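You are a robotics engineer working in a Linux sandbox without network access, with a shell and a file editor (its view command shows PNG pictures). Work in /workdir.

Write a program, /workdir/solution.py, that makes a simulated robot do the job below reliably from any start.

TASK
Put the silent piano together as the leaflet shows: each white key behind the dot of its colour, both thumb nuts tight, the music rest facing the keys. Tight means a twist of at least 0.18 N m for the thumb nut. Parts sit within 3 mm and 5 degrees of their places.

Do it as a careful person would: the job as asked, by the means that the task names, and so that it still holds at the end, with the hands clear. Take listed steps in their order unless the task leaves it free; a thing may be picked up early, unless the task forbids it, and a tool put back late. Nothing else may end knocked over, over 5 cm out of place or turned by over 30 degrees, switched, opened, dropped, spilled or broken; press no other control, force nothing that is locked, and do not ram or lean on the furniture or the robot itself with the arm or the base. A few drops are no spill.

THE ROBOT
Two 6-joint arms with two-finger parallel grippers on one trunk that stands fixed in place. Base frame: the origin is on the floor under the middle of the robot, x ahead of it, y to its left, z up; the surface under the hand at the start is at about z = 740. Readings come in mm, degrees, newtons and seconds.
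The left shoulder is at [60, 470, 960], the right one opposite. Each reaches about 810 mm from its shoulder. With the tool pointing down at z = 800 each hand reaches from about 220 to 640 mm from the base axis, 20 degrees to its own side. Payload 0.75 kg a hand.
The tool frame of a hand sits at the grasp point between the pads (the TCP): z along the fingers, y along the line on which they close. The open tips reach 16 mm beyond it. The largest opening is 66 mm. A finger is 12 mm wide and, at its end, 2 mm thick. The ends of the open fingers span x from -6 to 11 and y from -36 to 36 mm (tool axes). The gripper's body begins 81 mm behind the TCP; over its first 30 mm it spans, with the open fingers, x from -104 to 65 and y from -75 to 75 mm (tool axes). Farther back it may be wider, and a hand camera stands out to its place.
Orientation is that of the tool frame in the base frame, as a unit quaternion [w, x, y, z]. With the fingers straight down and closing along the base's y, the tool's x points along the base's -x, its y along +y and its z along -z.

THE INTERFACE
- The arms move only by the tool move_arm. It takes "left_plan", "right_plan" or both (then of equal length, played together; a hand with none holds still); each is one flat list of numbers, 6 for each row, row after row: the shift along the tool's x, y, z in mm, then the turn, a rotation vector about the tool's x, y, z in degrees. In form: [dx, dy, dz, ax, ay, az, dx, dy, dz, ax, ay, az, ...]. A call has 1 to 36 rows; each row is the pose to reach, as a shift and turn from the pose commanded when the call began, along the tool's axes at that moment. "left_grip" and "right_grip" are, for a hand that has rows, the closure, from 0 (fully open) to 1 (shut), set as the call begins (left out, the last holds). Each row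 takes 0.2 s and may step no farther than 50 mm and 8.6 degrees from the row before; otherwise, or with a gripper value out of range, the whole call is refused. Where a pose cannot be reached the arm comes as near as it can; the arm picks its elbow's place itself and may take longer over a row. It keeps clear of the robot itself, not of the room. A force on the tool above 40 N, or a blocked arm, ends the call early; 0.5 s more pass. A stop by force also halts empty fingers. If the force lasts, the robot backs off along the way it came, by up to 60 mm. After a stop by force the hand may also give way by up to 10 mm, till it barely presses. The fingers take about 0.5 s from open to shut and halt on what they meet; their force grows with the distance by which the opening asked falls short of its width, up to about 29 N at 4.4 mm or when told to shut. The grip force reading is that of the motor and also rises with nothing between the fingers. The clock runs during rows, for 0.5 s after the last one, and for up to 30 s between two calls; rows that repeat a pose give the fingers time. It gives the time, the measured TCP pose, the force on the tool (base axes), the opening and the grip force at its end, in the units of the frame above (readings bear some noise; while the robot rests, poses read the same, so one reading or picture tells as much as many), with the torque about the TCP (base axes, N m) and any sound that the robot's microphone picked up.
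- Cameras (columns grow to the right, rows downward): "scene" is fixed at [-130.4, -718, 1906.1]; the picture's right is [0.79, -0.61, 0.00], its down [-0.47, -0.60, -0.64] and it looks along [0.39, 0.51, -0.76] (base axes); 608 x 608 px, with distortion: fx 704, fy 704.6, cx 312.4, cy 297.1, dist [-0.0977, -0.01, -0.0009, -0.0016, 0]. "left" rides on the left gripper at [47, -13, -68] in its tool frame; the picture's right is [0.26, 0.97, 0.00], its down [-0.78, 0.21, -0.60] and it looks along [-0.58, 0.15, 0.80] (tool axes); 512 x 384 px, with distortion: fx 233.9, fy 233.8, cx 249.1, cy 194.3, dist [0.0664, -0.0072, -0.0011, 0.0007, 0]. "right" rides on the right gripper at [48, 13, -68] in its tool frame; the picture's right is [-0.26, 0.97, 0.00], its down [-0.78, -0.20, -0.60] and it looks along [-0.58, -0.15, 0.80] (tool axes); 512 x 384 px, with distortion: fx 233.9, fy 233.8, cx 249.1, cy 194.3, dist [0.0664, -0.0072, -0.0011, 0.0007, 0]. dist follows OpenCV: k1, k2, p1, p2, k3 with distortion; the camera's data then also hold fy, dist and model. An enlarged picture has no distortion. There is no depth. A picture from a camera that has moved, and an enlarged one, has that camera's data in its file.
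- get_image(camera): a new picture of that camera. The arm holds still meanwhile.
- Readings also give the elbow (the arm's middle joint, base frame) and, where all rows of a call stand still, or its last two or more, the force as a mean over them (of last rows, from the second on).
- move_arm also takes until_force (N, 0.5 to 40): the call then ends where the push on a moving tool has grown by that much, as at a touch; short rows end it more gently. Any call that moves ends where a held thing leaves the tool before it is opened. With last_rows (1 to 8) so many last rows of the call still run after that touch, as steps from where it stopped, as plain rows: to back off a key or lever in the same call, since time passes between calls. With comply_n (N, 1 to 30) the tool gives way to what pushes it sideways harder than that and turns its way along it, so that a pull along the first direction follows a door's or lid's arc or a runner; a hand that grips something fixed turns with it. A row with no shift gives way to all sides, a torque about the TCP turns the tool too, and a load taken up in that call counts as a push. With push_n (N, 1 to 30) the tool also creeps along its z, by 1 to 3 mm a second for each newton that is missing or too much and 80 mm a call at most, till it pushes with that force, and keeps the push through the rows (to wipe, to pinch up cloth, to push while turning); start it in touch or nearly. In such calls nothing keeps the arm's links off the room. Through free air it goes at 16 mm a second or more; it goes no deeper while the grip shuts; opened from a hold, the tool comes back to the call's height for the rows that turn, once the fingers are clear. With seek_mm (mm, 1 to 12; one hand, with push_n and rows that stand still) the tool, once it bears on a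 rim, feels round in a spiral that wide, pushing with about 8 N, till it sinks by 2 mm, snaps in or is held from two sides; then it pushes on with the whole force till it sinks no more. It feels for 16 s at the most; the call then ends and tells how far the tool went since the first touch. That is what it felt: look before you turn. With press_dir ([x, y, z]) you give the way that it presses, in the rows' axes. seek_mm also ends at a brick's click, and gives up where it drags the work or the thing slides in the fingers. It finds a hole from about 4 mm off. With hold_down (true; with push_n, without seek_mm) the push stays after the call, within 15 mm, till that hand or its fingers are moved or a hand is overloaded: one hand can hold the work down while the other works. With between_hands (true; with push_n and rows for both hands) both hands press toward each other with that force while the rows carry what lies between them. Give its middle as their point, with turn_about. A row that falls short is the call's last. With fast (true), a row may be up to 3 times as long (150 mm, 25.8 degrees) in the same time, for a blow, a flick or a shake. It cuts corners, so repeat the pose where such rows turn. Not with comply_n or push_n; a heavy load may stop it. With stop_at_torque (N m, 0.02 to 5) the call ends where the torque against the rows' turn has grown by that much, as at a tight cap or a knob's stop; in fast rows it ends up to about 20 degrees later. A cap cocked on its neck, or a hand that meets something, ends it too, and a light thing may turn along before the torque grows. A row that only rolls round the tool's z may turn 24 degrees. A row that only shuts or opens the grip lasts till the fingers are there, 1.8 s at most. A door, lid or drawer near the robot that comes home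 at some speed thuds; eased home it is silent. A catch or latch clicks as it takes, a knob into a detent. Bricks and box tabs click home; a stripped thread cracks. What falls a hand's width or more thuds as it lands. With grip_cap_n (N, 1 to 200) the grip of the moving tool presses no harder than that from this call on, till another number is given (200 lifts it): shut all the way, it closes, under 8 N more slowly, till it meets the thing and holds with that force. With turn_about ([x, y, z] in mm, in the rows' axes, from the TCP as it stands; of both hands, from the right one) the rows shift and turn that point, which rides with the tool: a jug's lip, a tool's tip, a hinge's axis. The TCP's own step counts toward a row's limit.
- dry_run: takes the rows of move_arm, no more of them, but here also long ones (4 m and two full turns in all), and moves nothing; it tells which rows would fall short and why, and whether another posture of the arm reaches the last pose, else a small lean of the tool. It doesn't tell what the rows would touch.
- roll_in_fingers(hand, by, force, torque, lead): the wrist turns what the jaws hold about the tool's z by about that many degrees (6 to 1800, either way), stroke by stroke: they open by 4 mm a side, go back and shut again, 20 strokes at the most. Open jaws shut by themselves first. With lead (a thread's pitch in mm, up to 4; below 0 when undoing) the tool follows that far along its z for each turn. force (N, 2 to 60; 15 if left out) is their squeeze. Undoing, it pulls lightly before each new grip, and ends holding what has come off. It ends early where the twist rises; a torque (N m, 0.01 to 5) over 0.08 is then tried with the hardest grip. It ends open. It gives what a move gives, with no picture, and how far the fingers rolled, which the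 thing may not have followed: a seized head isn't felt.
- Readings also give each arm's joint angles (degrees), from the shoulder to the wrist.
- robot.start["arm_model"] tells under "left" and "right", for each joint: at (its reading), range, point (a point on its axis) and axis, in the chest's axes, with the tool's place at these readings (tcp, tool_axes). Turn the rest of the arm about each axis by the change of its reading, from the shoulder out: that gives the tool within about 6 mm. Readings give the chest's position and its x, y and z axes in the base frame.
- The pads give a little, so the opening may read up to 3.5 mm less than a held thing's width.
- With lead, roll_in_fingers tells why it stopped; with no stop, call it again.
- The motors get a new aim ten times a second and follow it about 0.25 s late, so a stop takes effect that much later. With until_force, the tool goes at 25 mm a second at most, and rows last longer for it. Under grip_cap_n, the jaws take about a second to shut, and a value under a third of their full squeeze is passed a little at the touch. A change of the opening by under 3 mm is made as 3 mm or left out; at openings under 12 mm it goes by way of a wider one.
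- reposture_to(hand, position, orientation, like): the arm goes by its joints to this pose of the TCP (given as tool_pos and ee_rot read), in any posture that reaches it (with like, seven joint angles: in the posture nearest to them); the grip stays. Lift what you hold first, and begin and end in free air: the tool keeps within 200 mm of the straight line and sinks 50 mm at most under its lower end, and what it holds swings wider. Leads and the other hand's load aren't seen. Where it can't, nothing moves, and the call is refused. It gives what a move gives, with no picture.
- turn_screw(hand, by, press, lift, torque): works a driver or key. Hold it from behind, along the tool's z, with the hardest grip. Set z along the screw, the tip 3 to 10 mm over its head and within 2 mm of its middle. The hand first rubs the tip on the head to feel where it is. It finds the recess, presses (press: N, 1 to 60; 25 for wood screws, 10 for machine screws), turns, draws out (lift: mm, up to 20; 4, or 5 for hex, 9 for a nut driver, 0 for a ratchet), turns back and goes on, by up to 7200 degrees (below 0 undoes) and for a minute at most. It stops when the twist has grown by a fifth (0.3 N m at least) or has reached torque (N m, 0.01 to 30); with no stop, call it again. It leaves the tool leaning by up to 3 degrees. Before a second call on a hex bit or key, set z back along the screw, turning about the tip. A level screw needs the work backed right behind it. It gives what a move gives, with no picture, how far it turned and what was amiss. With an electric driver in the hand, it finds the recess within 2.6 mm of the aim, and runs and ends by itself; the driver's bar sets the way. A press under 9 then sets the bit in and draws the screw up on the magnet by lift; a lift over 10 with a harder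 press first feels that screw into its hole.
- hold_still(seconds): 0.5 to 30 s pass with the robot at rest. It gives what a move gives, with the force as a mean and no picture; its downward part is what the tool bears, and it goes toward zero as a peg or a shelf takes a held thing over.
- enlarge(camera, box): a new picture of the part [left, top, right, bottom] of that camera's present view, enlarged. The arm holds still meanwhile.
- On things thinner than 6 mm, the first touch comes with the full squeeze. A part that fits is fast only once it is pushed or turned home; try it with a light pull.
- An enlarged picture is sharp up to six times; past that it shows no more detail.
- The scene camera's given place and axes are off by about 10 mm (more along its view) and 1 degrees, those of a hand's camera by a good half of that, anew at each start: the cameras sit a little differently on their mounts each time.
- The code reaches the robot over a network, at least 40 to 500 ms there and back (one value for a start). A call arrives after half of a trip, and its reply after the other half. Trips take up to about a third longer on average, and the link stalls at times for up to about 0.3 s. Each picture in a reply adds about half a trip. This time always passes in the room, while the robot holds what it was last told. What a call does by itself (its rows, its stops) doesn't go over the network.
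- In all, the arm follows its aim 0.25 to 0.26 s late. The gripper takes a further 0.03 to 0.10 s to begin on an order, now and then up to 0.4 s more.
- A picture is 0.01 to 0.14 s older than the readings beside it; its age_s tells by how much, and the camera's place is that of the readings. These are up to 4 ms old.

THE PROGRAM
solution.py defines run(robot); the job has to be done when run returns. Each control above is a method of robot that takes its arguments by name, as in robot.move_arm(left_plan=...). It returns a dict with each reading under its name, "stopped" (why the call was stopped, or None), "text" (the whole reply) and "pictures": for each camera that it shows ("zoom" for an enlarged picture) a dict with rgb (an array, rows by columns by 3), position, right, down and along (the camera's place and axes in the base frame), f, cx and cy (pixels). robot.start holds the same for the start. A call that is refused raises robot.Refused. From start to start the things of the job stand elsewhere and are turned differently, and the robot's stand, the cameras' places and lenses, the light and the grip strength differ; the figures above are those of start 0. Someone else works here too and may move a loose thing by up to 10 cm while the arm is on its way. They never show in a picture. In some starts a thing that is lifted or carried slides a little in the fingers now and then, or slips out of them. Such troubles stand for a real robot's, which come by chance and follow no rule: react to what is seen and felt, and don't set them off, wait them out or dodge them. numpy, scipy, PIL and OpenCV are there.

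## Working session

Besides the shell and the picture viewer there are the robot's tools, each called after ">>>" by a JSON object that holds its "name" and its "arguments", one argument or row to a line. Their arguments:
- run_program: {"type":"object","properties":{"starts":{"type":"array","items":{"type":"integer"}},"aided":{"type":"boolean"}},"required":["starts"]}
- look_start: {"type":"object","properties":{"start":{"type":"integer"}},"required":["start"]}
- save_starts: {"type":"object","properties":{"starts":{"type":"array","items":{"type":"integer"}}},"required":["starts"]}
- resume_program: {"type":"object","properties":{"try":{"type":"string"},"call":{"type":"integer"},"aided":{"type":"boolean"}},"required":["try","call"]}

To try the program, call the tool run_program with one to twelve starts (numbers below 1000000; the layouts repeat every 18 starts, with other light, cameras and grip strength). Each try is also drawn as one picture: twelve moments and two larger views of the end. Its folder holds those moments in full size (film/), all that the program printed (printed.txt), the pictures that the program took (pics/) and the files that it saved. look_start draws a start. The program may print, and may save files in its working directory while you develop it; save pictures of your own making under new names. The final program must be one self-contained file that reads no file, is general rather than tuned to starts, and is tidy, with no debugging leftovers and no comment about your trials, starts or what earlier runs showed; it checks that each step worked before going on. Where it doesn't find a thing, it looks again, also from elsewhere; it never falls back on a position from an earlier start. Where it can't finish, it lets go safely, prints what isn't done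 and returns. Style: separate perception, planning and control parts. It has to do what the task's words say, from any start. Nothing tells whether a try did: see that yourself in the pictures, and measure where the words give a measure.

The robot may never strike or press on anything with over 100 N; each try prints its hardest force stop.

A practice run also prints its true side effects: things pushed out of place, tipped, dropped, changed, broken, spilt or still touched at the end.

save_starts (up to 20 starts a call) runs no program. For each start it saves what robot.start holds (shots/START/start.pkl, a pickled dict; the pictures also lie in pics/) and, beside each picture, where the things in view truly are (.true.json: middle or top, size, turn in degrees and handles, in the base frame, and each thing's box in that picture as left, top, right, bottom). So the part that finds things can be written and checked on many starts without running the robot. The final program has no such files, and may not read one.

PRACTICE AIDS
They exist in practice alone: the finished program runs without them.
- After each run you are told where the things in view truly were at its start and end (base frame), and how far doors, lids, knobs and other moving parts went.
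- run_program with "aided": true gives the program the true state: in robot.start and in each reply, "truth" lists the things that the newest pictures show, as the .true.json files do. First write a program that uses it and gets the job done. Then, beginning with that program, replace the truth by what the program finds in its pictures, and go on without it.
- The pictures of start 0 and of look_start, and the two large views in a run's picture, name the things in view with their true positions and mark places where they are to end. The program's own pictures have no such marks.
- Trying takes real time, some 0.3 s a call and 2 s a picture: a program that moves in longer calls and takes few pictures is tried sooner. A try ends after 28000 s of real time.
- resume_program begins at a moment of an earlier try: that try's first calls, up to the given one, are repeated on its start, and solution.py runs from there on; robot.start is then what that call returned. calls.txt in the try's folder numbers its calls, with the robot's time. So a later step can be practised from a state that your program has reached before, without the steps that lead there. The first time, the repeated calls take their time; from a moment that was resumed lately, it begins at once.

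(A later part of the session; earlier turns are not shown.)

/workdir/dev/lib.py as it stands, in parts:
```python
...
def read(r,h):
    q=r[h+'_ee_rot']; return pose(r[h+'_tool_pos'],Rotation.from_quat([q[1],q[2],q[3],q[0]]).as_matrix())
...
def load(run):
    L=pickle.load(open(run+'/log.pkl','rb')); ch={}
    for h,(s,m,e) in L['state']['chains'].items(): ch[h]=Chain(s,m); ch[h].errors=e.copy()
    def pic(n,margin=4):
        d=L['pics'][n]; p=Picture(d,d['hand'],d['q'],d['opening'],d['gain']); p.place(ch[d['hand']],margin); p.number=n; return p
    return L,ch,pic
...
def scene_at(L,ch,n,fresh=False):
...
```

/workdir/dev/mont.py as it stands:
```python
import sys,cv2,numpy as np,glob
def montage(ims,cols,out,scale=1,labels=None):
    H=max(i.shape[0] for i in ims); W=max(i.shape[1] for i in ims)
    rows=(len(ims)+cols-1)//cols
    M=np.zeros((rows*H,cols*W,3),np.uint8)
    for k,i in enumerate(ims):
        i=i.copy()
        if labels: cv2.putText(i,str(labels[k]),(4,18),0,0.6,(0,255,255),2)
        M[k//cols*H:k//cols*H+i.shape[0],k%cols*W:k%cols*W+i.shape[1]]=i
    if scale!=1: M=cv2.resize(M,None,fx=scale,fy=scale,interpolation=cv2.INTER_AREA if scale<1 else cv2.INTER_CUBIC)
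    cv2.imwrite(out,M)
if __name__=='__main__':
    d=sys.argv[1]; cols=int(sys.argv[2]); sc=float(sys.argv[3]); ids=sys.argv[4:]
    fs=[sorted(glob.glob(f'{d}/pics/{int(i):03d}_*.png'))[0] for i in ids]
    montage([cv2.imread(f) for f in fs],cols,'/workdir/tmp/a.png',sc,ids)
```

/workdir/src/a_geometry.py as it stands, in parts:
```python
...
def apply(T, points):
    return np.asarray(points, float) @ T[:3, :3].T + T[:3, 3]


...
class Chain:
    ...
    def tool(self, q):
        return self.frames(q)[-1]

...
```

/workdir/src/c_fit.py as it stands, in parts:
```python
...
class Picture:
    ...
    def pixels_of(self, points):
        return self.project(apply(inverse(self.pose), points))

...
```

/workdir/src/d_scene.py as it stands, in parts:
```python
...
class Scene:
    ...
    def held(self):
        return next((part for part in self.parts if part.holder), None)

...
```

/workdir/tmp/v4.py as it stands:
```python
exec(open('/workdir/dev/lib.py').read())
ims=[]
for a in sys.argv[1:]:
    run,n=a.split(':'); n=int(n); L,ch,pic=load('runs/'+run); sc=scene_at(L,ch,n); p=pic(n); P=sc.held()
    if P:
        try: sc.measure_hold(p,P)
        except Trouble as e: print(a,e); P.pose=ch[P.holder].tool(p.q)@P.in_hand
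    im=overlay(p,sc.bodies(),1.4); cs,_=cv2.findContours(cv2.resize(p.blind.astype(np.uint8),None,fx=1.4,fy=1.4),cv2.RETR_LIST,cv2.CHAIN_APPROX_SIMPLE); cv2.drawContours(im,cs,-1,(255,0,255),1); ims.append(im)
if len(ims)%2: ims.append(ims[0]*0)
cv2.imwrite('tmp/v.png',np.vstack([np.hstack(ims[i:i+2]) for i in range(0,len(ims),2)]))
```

View /workdir/tmp/v.png

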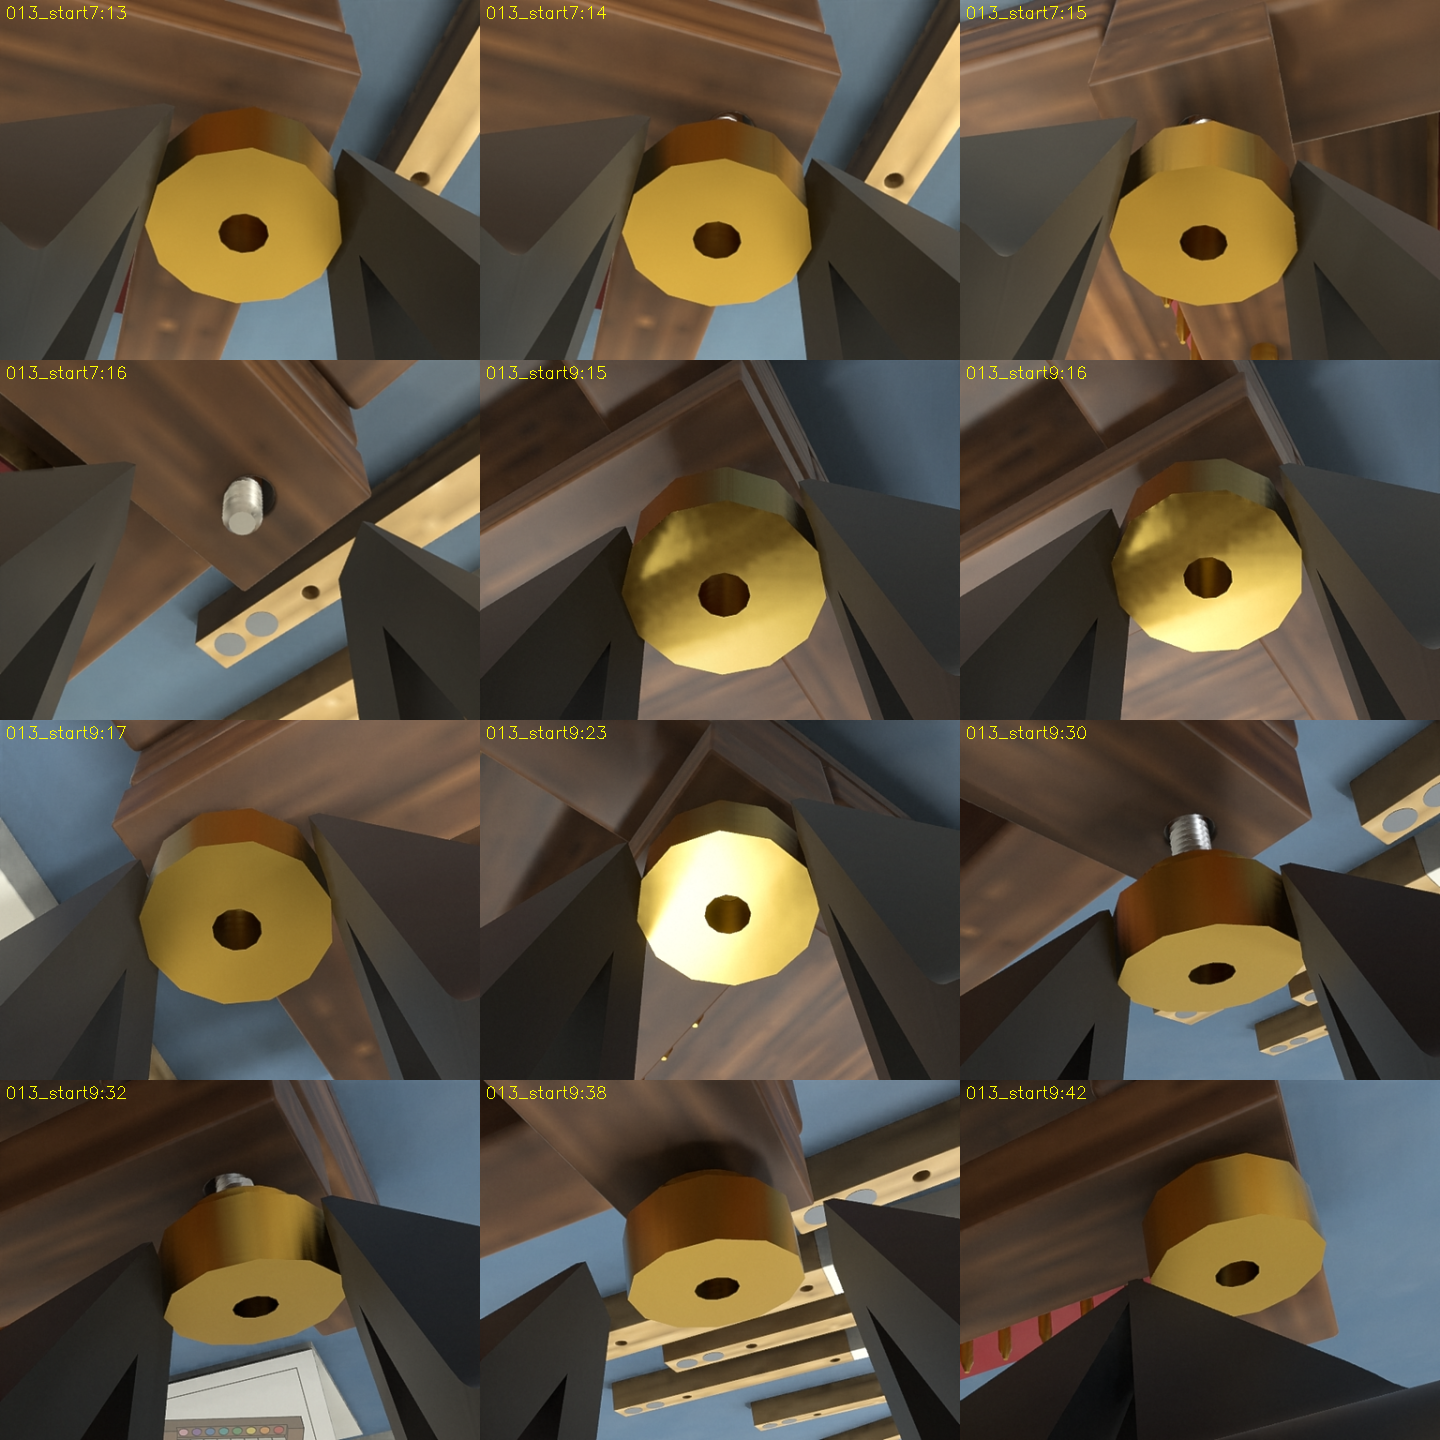

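```bash
cd /workdir && cat runs/013_start3/notes.txt | grep -v ' ease ' | cut -c1-210; echo; echo =====; cat runs/013_start0/notes.txt | cut -c1-190 | grep -v ' ease '
```

```text
[2 3]   grip 66.0 -> 65.9
[5 4]   grip 66.0 -> 65.9
[6 4] FETCH key rail left -55,0/12 yaw90 cost 1.7 at [240.26 228.55] relay to [277. 364.]
[9 11]   confirm key rail pic 2 [ 0.89 -0.4  -0.09 -0.    0.03  0.13] n100 s0.94 d0.16
[11 15]   grip 0.0 -> 4.6
[12 16] SET DOWN key rail [277. 364.]
[13 18] move_arm stopped in row 6 (left hand): the held thing left the tool; the commanded pose is now the measured one ['stopped in row 6 (left hand): the held thing left the tool; the commanded pose is now th
[13 18] TROUBLE in set_down the left arm was stopped in row 6 (left hand): the held thing left the tool; the commanded pose is now the measured one
[15 20]   grip 0.0 -> 0.0
[18 28] look left pic 3 doubt 5.00 missing []
[18 28] FETCH key rail left 20,0/30 yaw180 cost 0.6 at [251.44 277.19] 
[20 31]   confirm key rail pic 4 [-0.08  0.92 -0.74 -0.61  0.4   0.21] n184 s1.00 d0.33
[23 38]   grip 0.0 -> 27.0
[25 39]   hold pic 5 [ 0.01  0.66  0.   -0.05 -0.01 -0.33] n149 s0.99 d0.25
[25 39] INSERT key rail [ 0. 43. 43.] lift 0.0 q [ -48.   44.   78.  -30.   36. -122.]
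[26 42] move_arm stopped in row 6 (left hand): the held thing left the tool; the commanded pose is now the measured one ['stopped in row 6 (left hand): the held thing left the tool; the commanded pose is now th
[26 42] TROUBLE in insert the left arm was stopped in row 6 (left hand): the held thing left the tool; the commanded pose is now the measured one
[28 43]   grip 0.0 -> 0.0
[31 48] look left pic 6 doubt 5.00 missing []
[31 48] FETCH key rail left 20,0/30 yaw180 cost 0.6 at [256.63 276.46] 
[33 52]   confirm key rail pic 7 [-0.01 -0.09 -0.19 -0.15 -0.06 -0.11] n298 s1.00 d0.24
[35 56]   grip 0.0 -> 27.0
[37 58]   hold pic 8 [ 0.13  0.55  0.54 -0.04  0.13 -0.1 ] n142 s0.95 d0.26
[37 58] INSERT key rail [ 0. 43. 43.] lift 0.0 q [ -48.   44.   78.  -30.   37. -122.]
[39 63]   hold pic 9 [ 0.4  -0.09 -0.5   0.08 -0.27  0.06] n33 s0.51 d1.00 n32 s0.51 d1.01 n32 s0.51 d1.01 - n33 s0.51 d1.00 -
[39 63]   confirm key bed pic 9 [ 0.47 -0.67  0.22  0.11  0.04 -0.07] n209 s0.79 d0.32
[39 63]   offsets [ 1.   -2.29 37.62  1.   -1.7  38.66]
[41 65] TROUBLE in measure_hold the key rail doesn't show in the fingers
[42 66]   grip 0.0 -> 27.0
[43 68] INSERT key rail [ 0. 43. 43.] lift 0.0 q [ -48.   44.   78.  -30.   37. -122.]
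[45 69]   hold pic 11 [ 0.09 -0.04 -0.12  0.04 -0.13  0.04] - - - - - - n30 s0.51 d1.01 n30 s0.51 d1.01 n30 s0.51 d1.01 - n30 s0.51 d1.01 -
[45 69]   confirm key bed pic 11 [-0.11  0.26 -0.06  0.    0.04  0.05] n216 s0.81 d0.32
[45 69]   offsets [ 0.55 -1.62 38.77  0.55 -0.68 39.49]
[47 72] TROUBLE in measure_hold the key rail doesn't show in the fingers

=====
[2 3]   grip 66.0 -> 66.0
[5 5]   grip 66.0 -> 66.0
[6 5] FETCH teal key left 0,38/22 yaw90 cost 0.1 at [498.8  550.52] 
[9 17]   confirm teal key pic 2 [-0.26 -0.69 -0.73  0.04  0.   -0.08] n266 s0.99 d0.11
[11 22]   grip 0.0 -> 11.4
[13 23]   hold pic 3 [-0.1   0.17 -0.3   0.18 -0.01  0.06] n146 s1.00 d0.14
[13 23] INSERT teal key [10.07 20.   23.5 ] lift 0.0 q [-51.  54.  59.  22.  56. 115.]
[17 37]   hold pic 4 [-0.04  0.   -0.08  0.19 -0.02 -0.04] n152 s1.00 d0.14
[17 37]   confirm key bed pic 4 [ 0.12 -0.29  0.41  0.11 -0.1   0.  ] n189 s0.84 d0.37
[17 37]   offsets [ 0.08 -0.61 35.01  0.15 -0.61 35.24]
[19 40]   hold pic 5 [ 0.    0.    0.04 -0.13 -0.02 -0.03] n150 s1.00 d0.14
[19 40]   confirm key bed pic 5 [-0.01  0.02 -0.5  -0.05  0.06 -0.04] n132 s0.80 d0.66
[19 40]   offsets [ 0.14 -0.5  22.38  0.4  -0.5  22.13]
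[21 43]   hold pic 6 [ 0.02 -0.    0.19  0.19 -0.01  0.03] n123 s0.98 d0.29
[22 45]   grip 19.7 -> 19.5
[24 47]   above_seat pic 7 0.12091852657067151 [-0.2   0.04  0.09 -0.48  0.04  0.12] n308 s0.99 d0.13 n308 s0.99 d0.13
[24 47] FETCH orange key left 0,38/22 yaw90 cost 0.1 at [430.78 219.86] 
[26 52]   confirm orange key pic 8 [ 0.03 -0.25 -0.16  0.03 -0.01 -0.03] n239 s0.98 d0.11
[28 56]   grip 0.0 -> 12.6
[29 58] move_arm stopped in row 3 (left hand): the held thing left the tool; the commanded pose is now the measured one ['stopped in row 3 (left hand): the held thing left the tool; the comm
[29 58] TROUBLE in fetch the left arm was stopped in row 3 (left hand): the held thing left the tool; the commanded pose is now the measured one
[31 60]   grip 0.0 -> 0.0
[34 66] look left pic 9 doubt 5.00 missing []
[34 66] FETCH orange key left 0,38/12 yaw90 cost 0.2 at [431.67 220.43] 
[36 70]   confirm orange key pic 10 [ 0.02  0.22  0.49  0.12 -0.34  0.05] n329 s0.99 d0.14
[38 75]   grip 0.0 -> 12.6
[40 77]   hold pic 11 [-0.02 -0.36 -0.02 -1.17 -0.04 -0.25] n201 s0.95 d0.17
[40 77] INSERT orange key [-58.78  20.    23.5 ] lift 0.0 q [-44.  46.  74.  13.  53. 126.]
[42 80]   hold pic 12 [-0.01 -0.05  0.02 -0.56 -0.04 -0.13] n197 s0.90 d0.17
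[42 80]   confirm key bed pic 12 [ 0.05 -0.07  0.12 -0.03 -0.16  0.14] n351 s0.91 d0.14
[42 80]   offsets [ 0.56 -0.94 35.41  0.84 -0.94 34.85]
[44 83]   hold pic 13 [ 0.01  0.13 -0.16  1.22 -0.08  0.16] n199 s0.91 d0.17
[44 83]   confirm key bed pic 13 [-0.04  0.53  0.35 -0.05  0.06  0.05] n258 s0.76 d0.16
[44 83]   offsets [ 0.41 -0.81 19.93  0.1  -0.83 21.61]
[46 86]   hold pic 14 [-0.07  0.01  0.2   0.91 -0.07  0.07] n192 s0.92 d0.15
[47 88]   grip 20.4 -> 20.4
[49 90]   above_seat pic 15 3.6441979474981614 [-0.22  0.01  2.14 -0.25 -0.    3.64] n271 s0.51 d0.28 -
[49 90] FETCH yellow key left 0,38/12 yaw90 cost 0.2 at [430.11 325.81] 
[51 94]   confirm yellow key pic 16 [ 0.09 -0.18 -0.02  0.12 -0.02  0.16] n328 s0.99 d0.15
[53 99]   grip 0.0 -> 12.6
[55 100]   hold pic 17 [ 0.08  1.43  0.2  -0.89 -0.03 -0.05] n176 s0.95 d0.15
[55 100] INSERT yellow key [-30.8  20.   23.5] lift 0.0 q [-46.  50.  66.  12.  57. 124.]
[57 105]   hold pic 18 [ 0.01 -0.   -0.03 -0.06 -0.05 -0.04] n183 s0.87 d0.16
[57 105]   confirm key bed pic 18 [-0.06 -0.34 -0.11  0.19  0.02 -0.04] n453 s0.92 d0.11
[57 105]   offsets [ 0.84  0.04 36.71  0.79  0.04 36.57]
[62 116]   hold pic 19 [-0.01 -0.02  0.06 -0.46 -0.03 -0.12] n182 s0.87 d0.16
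[62 116]   confirm key bed pic 19 [ 0.16 -0.45 -0.26 -0.06  0.01  0.04] n356 s0.74 d0.11
[62 116]   offsets [-0.38  1.43 22.95 -0.22  1.43 22.79]
[66 124]   hold pic 20 [-0.03  0.03  0.13 -0.38 -0.03 -0.09] n182 s0.85 d0.17
[66 124]   confirm key bed pic 20 [-0.21  0.3   0.18 -0.05  0.04 -0.06] n351 s0.77 d0.10
[66 124]   offsets [ 0.7  -0.83 22.16  0.96 -0.84 21.73]
[68 127]   hold pic 21 [-0.46  2.28  1.52  3.3  -0.02  0.04] n176 s0.79 d0.43 n147 s0.82 d0.15 n178 s0.79 d0.43 n176 s0.79 d0.39 n178 s0.79 d0.43 n179 s0.79 d0.42
[69 129] TROUBLE in insert the yellow key didn't go over its pins
[70 130]   grip 0.0 -> 12.6
[71 132] INSERT yellow key [-30.8  20.   23.5] lift 0.0 q [-45.  51.  64.  10.  59. 126.]
[73 133]   hold pic 22 [-0.03  0.08 -0.07  1.31 -0.05  0.2 ] n177 s0.85 d0.45
[73 133]   confirm key bed pic 22 [ 0.2  -0.17 -0.05  0.07 -0.01  0.08] n395 s0.89 d0.10
[73 133]   offsets [ 0.25  0.68 37.01 -0.12  0.66 38.79]
[78 144]   hold pic 23 [ 0.01  0.19  0.25 -0.18 -0.03  0.  ] n176 s0.86 d0.46
[78 144]   confirm key bed pic 23 [-0.14 -0.21 -0.17 -0.08  0.01 -0.16] n307 s0.85 d0.10
[78 144]   offsets [ 0.66  0.78 22.43  0.58  0.78 22.52]
[80 147]   hold pic 24 [ 0.06  0.05 -0.26  0.45 -0.02  0.03] n188 s0.77 d0.52 n188 s0.77 d0.52 n183 s0.79 d0.45 n184 s0.77 d0.52 n182 s0.79 d0.49 n189 s0.79 d0.41
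[81 149] TROUBLE in insert the yellow key didn't go over its pins
[82 150]   grip 0.0 -> 12.6
[83 152] INSERT yellow key [-30.8  20.   23.5] lift 0.0 q [-45.  52.  62.   8.  61. 128.]
[85 153]   hold pic 25 [-0.1   0.03 -0.07  0.29 -0.02 -0.06] n182 s0.85 d0.47
[85 153]   confirm key bed pic 25 [-0.23 -0.12  0.09 -0.    0.04  0.13] n365 s0.88 d0.10
[85 153]   offsets [-1.23  0.65 37.1  -0.88  0.65 37.8 ]
[87 156]   hold pic 26 [ 0.03 -0.01 -0.01  0.   -0.02  0.01] n185 s0.85 d0.38
[87 156]   confirm key bed pic 26 [ 0.2   0.17 -0.01  0.05 -0.04  0.02] n298 s0.93 d0.12
[87 156]   offsets [ 0.08  0.3  22.47  0.22  0.3  22.34]
[89 159]   hold pic 27 [ 0.1   0.06 -0.39  0.43 -0.03  0.07] n189 s0.79 d0.44 n179 s0.76 d0.49 n191 s0.79 d0.49 n189 s0.79 d0.41 n191 s0.79 d0.41 n189 s0.79 d0.48
[90 162] TROUBLE in insert the yellow key didn't go over its pins
```

```bash
cd /workdir && python3 tmp/v4.py 013_start0:15 013_start0:21 013_start0:26 013_start0:27 && echo ok; sed -n '/\[57 105\]/,$p' runs/013_start0/notes.txt | grep ease | cut -c1-150
```

```text
ok
[58 108]   ease [ 1.08  0.11 -0.95  0.12 -0.21 -0.07] dq [ 0.01  0.19 -0.14  0.26 -0.11 -0.04] [ 1  1  1  1 -1 -1]
[59 111]   ease [ 0.72  1.4  -1.81  0.18  0.01  0.1 ] dq [ 0.11  0.16  0.06  0.14 -0.08 -0.06] [ 1  1  1  1 -1 -1]
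[60 113]   ease [ 1.29 -0.85  1.88 -0.05 -0.24  0.09] dq [-0.02  0.04 -0.43  0.15  0.21 -0.12] [ 1  1  1  1 -1 -1]
[61 116]   ease [ 0.82  0.45  0.75 -0.18 -0.3   0.04] dq [ 0.06 -0.23  0.34  0.15 -0.43 -0.13] [ 1  1  1  1 -1 -1]
[63 119]   ease [-1.47  1.08 -1.51  0.01  0.39  0.06] dq [ 0.07 -0.07  0.38 -0.31 -0.06  0.11] [ 1  1  1  1 -1 -1]
[64 121]   ease [-0.64  0.81 -0.82  0.28  0.08  0.04] dq [-0.04  0.04  0.09  0.15  0.15 -0.11] [ 1  1  1  1 -1 -1]
[65 124]   ease [-0.45 -0.51  0.2  -0.4  -0.04 -0.17] dq [ 0.03 -0.26  0.46 -0.25 -0.57  0.19] [ 1  1  1  1 -1 -1]
[74 136]   ease [-1.41  0.36 -0.43  0.32  0.2   0.15] dq [-0.11  0.05 -0.02  0.1   0.38 -0.25] [ 1  1  1  1 -1 -1]
[75 139]   ease [ 0.27 -1.13  1.62 -0.13 -0.24  0.01] dq [-0.09 -0.11 -0.09  0.1  -0.04 -0.14] [ 1  1  1  1 -1 -1]
[76 141]   ease [ 1.17 -0.1   0.04 -0.03 -0.04  0.13] dq [ 0.07  0.18 -0.36  0.    0.14 -0.04] [ 1  1  1  1 -1 -1]
[77 144]   ease [ 0.49 -0.48  0.07 -0.2  -0.19 -0.1 ] dq [ 0.01 -0.07  0.13  0.   -0.35  0.06] [ 1  1  1  1 -1 -1]
[86 156]   ease [ 0.47 -0.16  0.44 -0.13  0.04 -0.09] dq [ 0.07  0.   -0.11 -0.16  0.01  0.22] [ 1  1  1  1 -1 -1]
```

View /workdir/tmp/v.png

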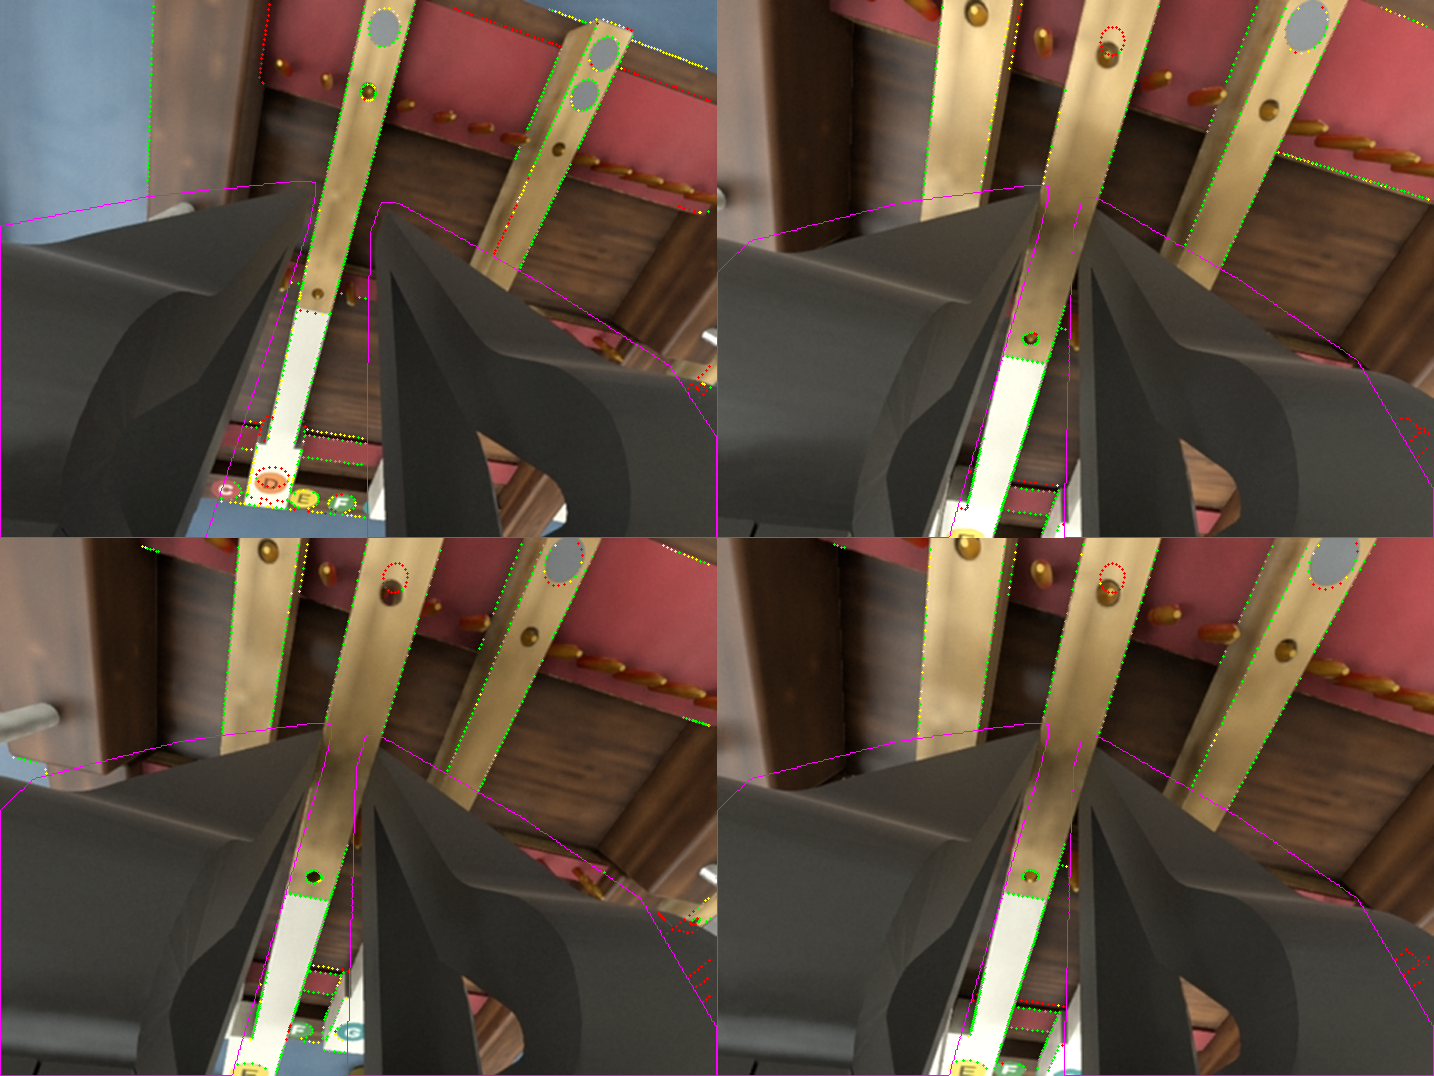

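```bash
cd /workdir && python3 tmp/v4.py 013_start9:46 013_start9:48 013_start3:8 013_start3:10 && echo ok
```

```text
013_start9:48 the music rest doesn't show in the fingers
013_start3:10 the key rail doesn't show in the fingers
ok
```

View /workdir/tmp/v.png

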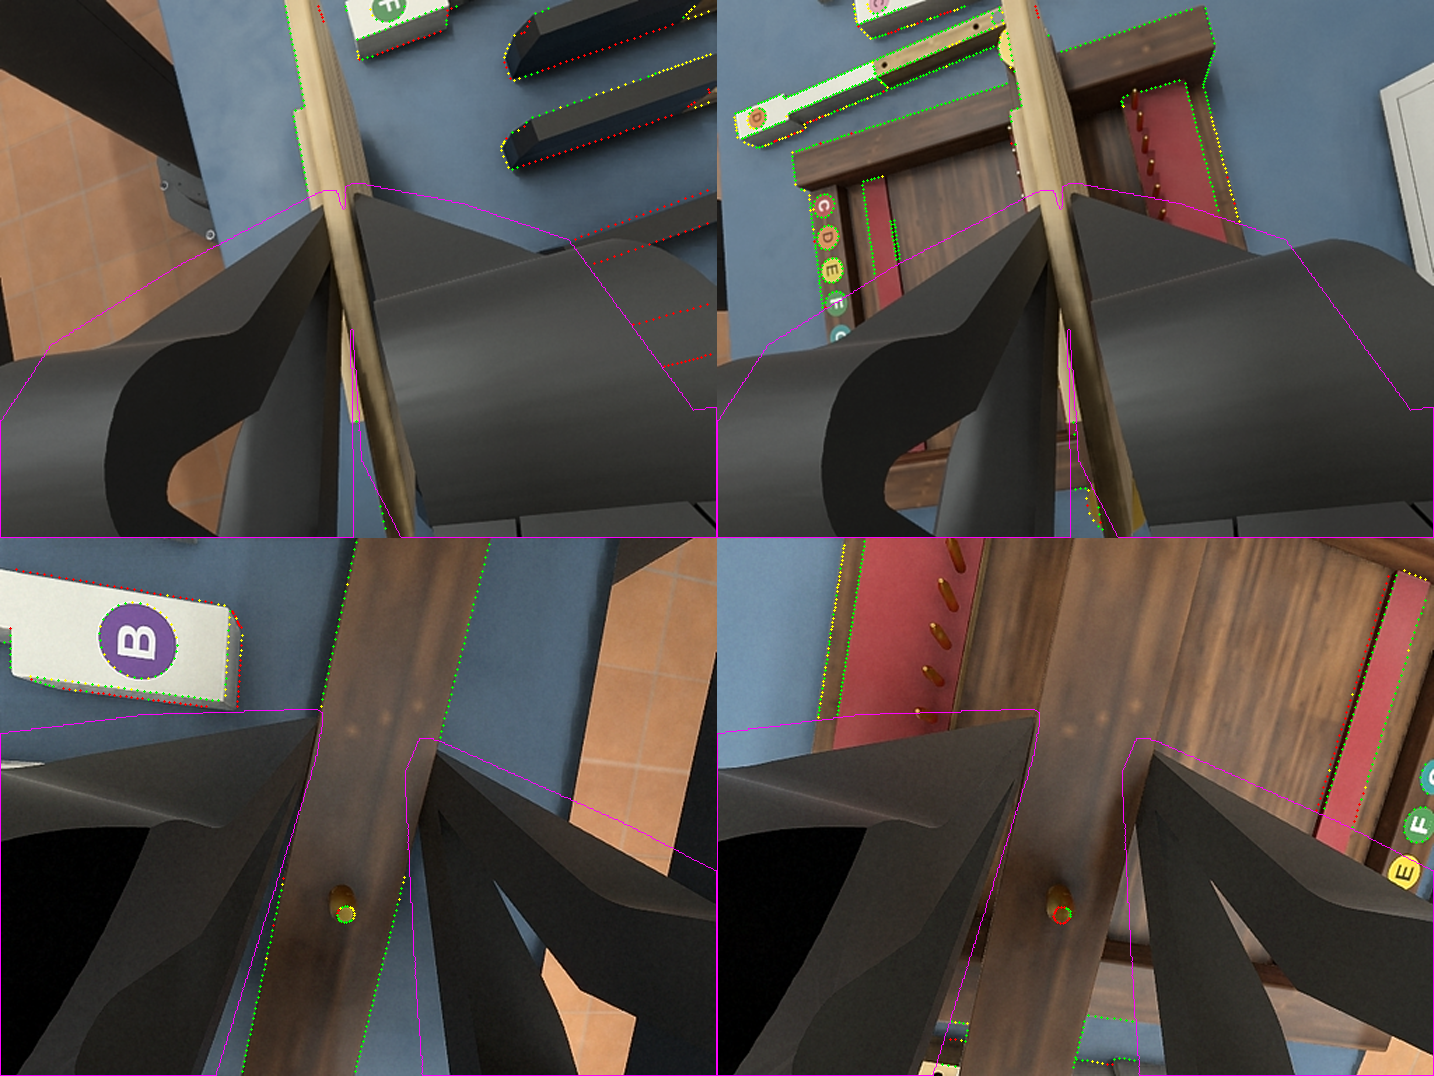

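```bash
cd /workdir && cat tmp/reg.py; cat > tmp/w1.py <<'EOF'
exec(open('/workdir/dev/lib.py').read())
L,ch,pic=load('runs/013_start0'); ims=[]
for n in (5,6,13,14,20,21,26,27):
    sc=scene_at(L,ch,n); p=pic(n); P=sc.held(); T=ch[P.holder].tool(p.q)@P.in_hand
    row=[]
    for y in (0,74):
        uv=p.pixels_of(apply(T,[0,y,15])); u,v=np.round(uv).astype(int); im=np.pad(np.clip(p.rgb,0,255).astype(np.uint8),((30,30),(30,30),(0,0)))[v+6:v+54,u+6:u+54,::-1]
        row.append(cv2.resize(im,(168,168),interpolation=cv2.INTER_NEAREST))
    ims.append(np.vstack(row))
cv2.imwrite('tmp/v.png',np.hstack(ims)); print('ok')
EOF
python3 tmp/w1.py; grep -h "left the tool" runs/*/notes.txt runs/*/printed.txt 2>/dev/null | grep -v TROUBLE | cut -c1-70; grep -l "left the tool" runs/*/notes.txt
```

```text
exec(open('/workdir/dev/lib.py').read())
import re
from collections import defaultdict
R=defaultdict(list); pat=sys.argv[1] if len(sys.argv)>1 else '01[012]'
for f in sorted(glob.glob('runs/%s_*/notes.txt'%pat)):
    t=open(f).read(); run=os.path.dirname(f); L,ch,pic=load(run)
    looks={int(m) for m in re.findall(r'look \w+ pic (\d+)',t)}
    for n,d in enumerate(L['pics']):
        if n in looks or n<2 or d['f']>300: continue
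        sc=scene_at(L,ch,n); p=pic(n); tool=ch[p.hand].tool(p.q); P=sc.held(); todo=[]
        if P: 
            A=adjoint(inverse(P.in_hand)@PAD); P.pose=tool@P.in_hand; todo.append((P,P.pose,A@sc.IN_FINGERS@A.T,'held'))
        else:
            c=[q for q in sc.parts[1:] if q.loose() and q.pose[2,3]<745 and q.covers(tool[:3,3],25)]
            if c: P=min(c,key=lambda q:np.abs(apply(inverse(q.pose),apply(tool@PAD,[0,0,0]))[1 if q.kind in('rail','rest') else 0])); todo.append((P,level(P.pose),sc.AT_REST,'lying'))
        if sc.bed.pose is not None and sc.bed.covers(tool[:3,3],5): todo.append((sc.bed,level(sc.bed.pose),sc.AT_REST,''))
        for P,g,S,tag in todo:
            fit=Fit(p,P.shape,g,S,sc.bodies(P),None,(8.,4.,2.,1.5)); R[P.kind,tag].append((fit.count,fit.share,fit.doubt(),run[5:],n))
for k,v in sorted(R.items()):
    a=np.array([x[:3] for x in v]); print(k,len(v),'mean',a.mean(0),'worst',[(x[3],x[4],x[0],float(round(x[1],2))) for x in sorted(v,key=lambda x:x[1])[:3]])
ok
[87 216] move_arm stopped in row 3 (left hand): the held thing left th
[34 74] move_arm stopped in row 5 (right hand): the held thing left th
[24 72] move_arm stopped in row 3 (left hand): the held thing left the
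[29 58] move_arm stopped in row 3 (left hand): the held thing left the
[13 18] move_arm stopped in row 6 (left hand): the held thing left the
[26 42] move_arm stopped in row 6 (left hand): the held thing left the
[79 189] move_arm stopped in row 19 (left hand): the held thing left t
[232 521] move_arm stopped in row 10 (right hand): the held thing left
[276 621] move_arm stopped in row 10 (right hand): the held thing left
the left arm was stopped: stopped in row 3 (left hand): the held thing
the right arm was stopped in row 5 (right hand): the held thing left t
the left arm was stopped in row 3 (left hand): the held thing left the
the left arm was stopped in row 3 (left hand): the held thing left the
the left arm was stopped in row 6 (left hand): the held thing left the
the left arm was stopped in row 6 (left hand): the held thing left the
runs/010_start3/notes.txt
runs/011_start0/notes.txt
runs/012_start3/notes.txt
runs/013_start0/notes.txt
runs/013_start3/notes.txt
runs/013_start7/notes.txt
runs/013_start9/notes.txt
```

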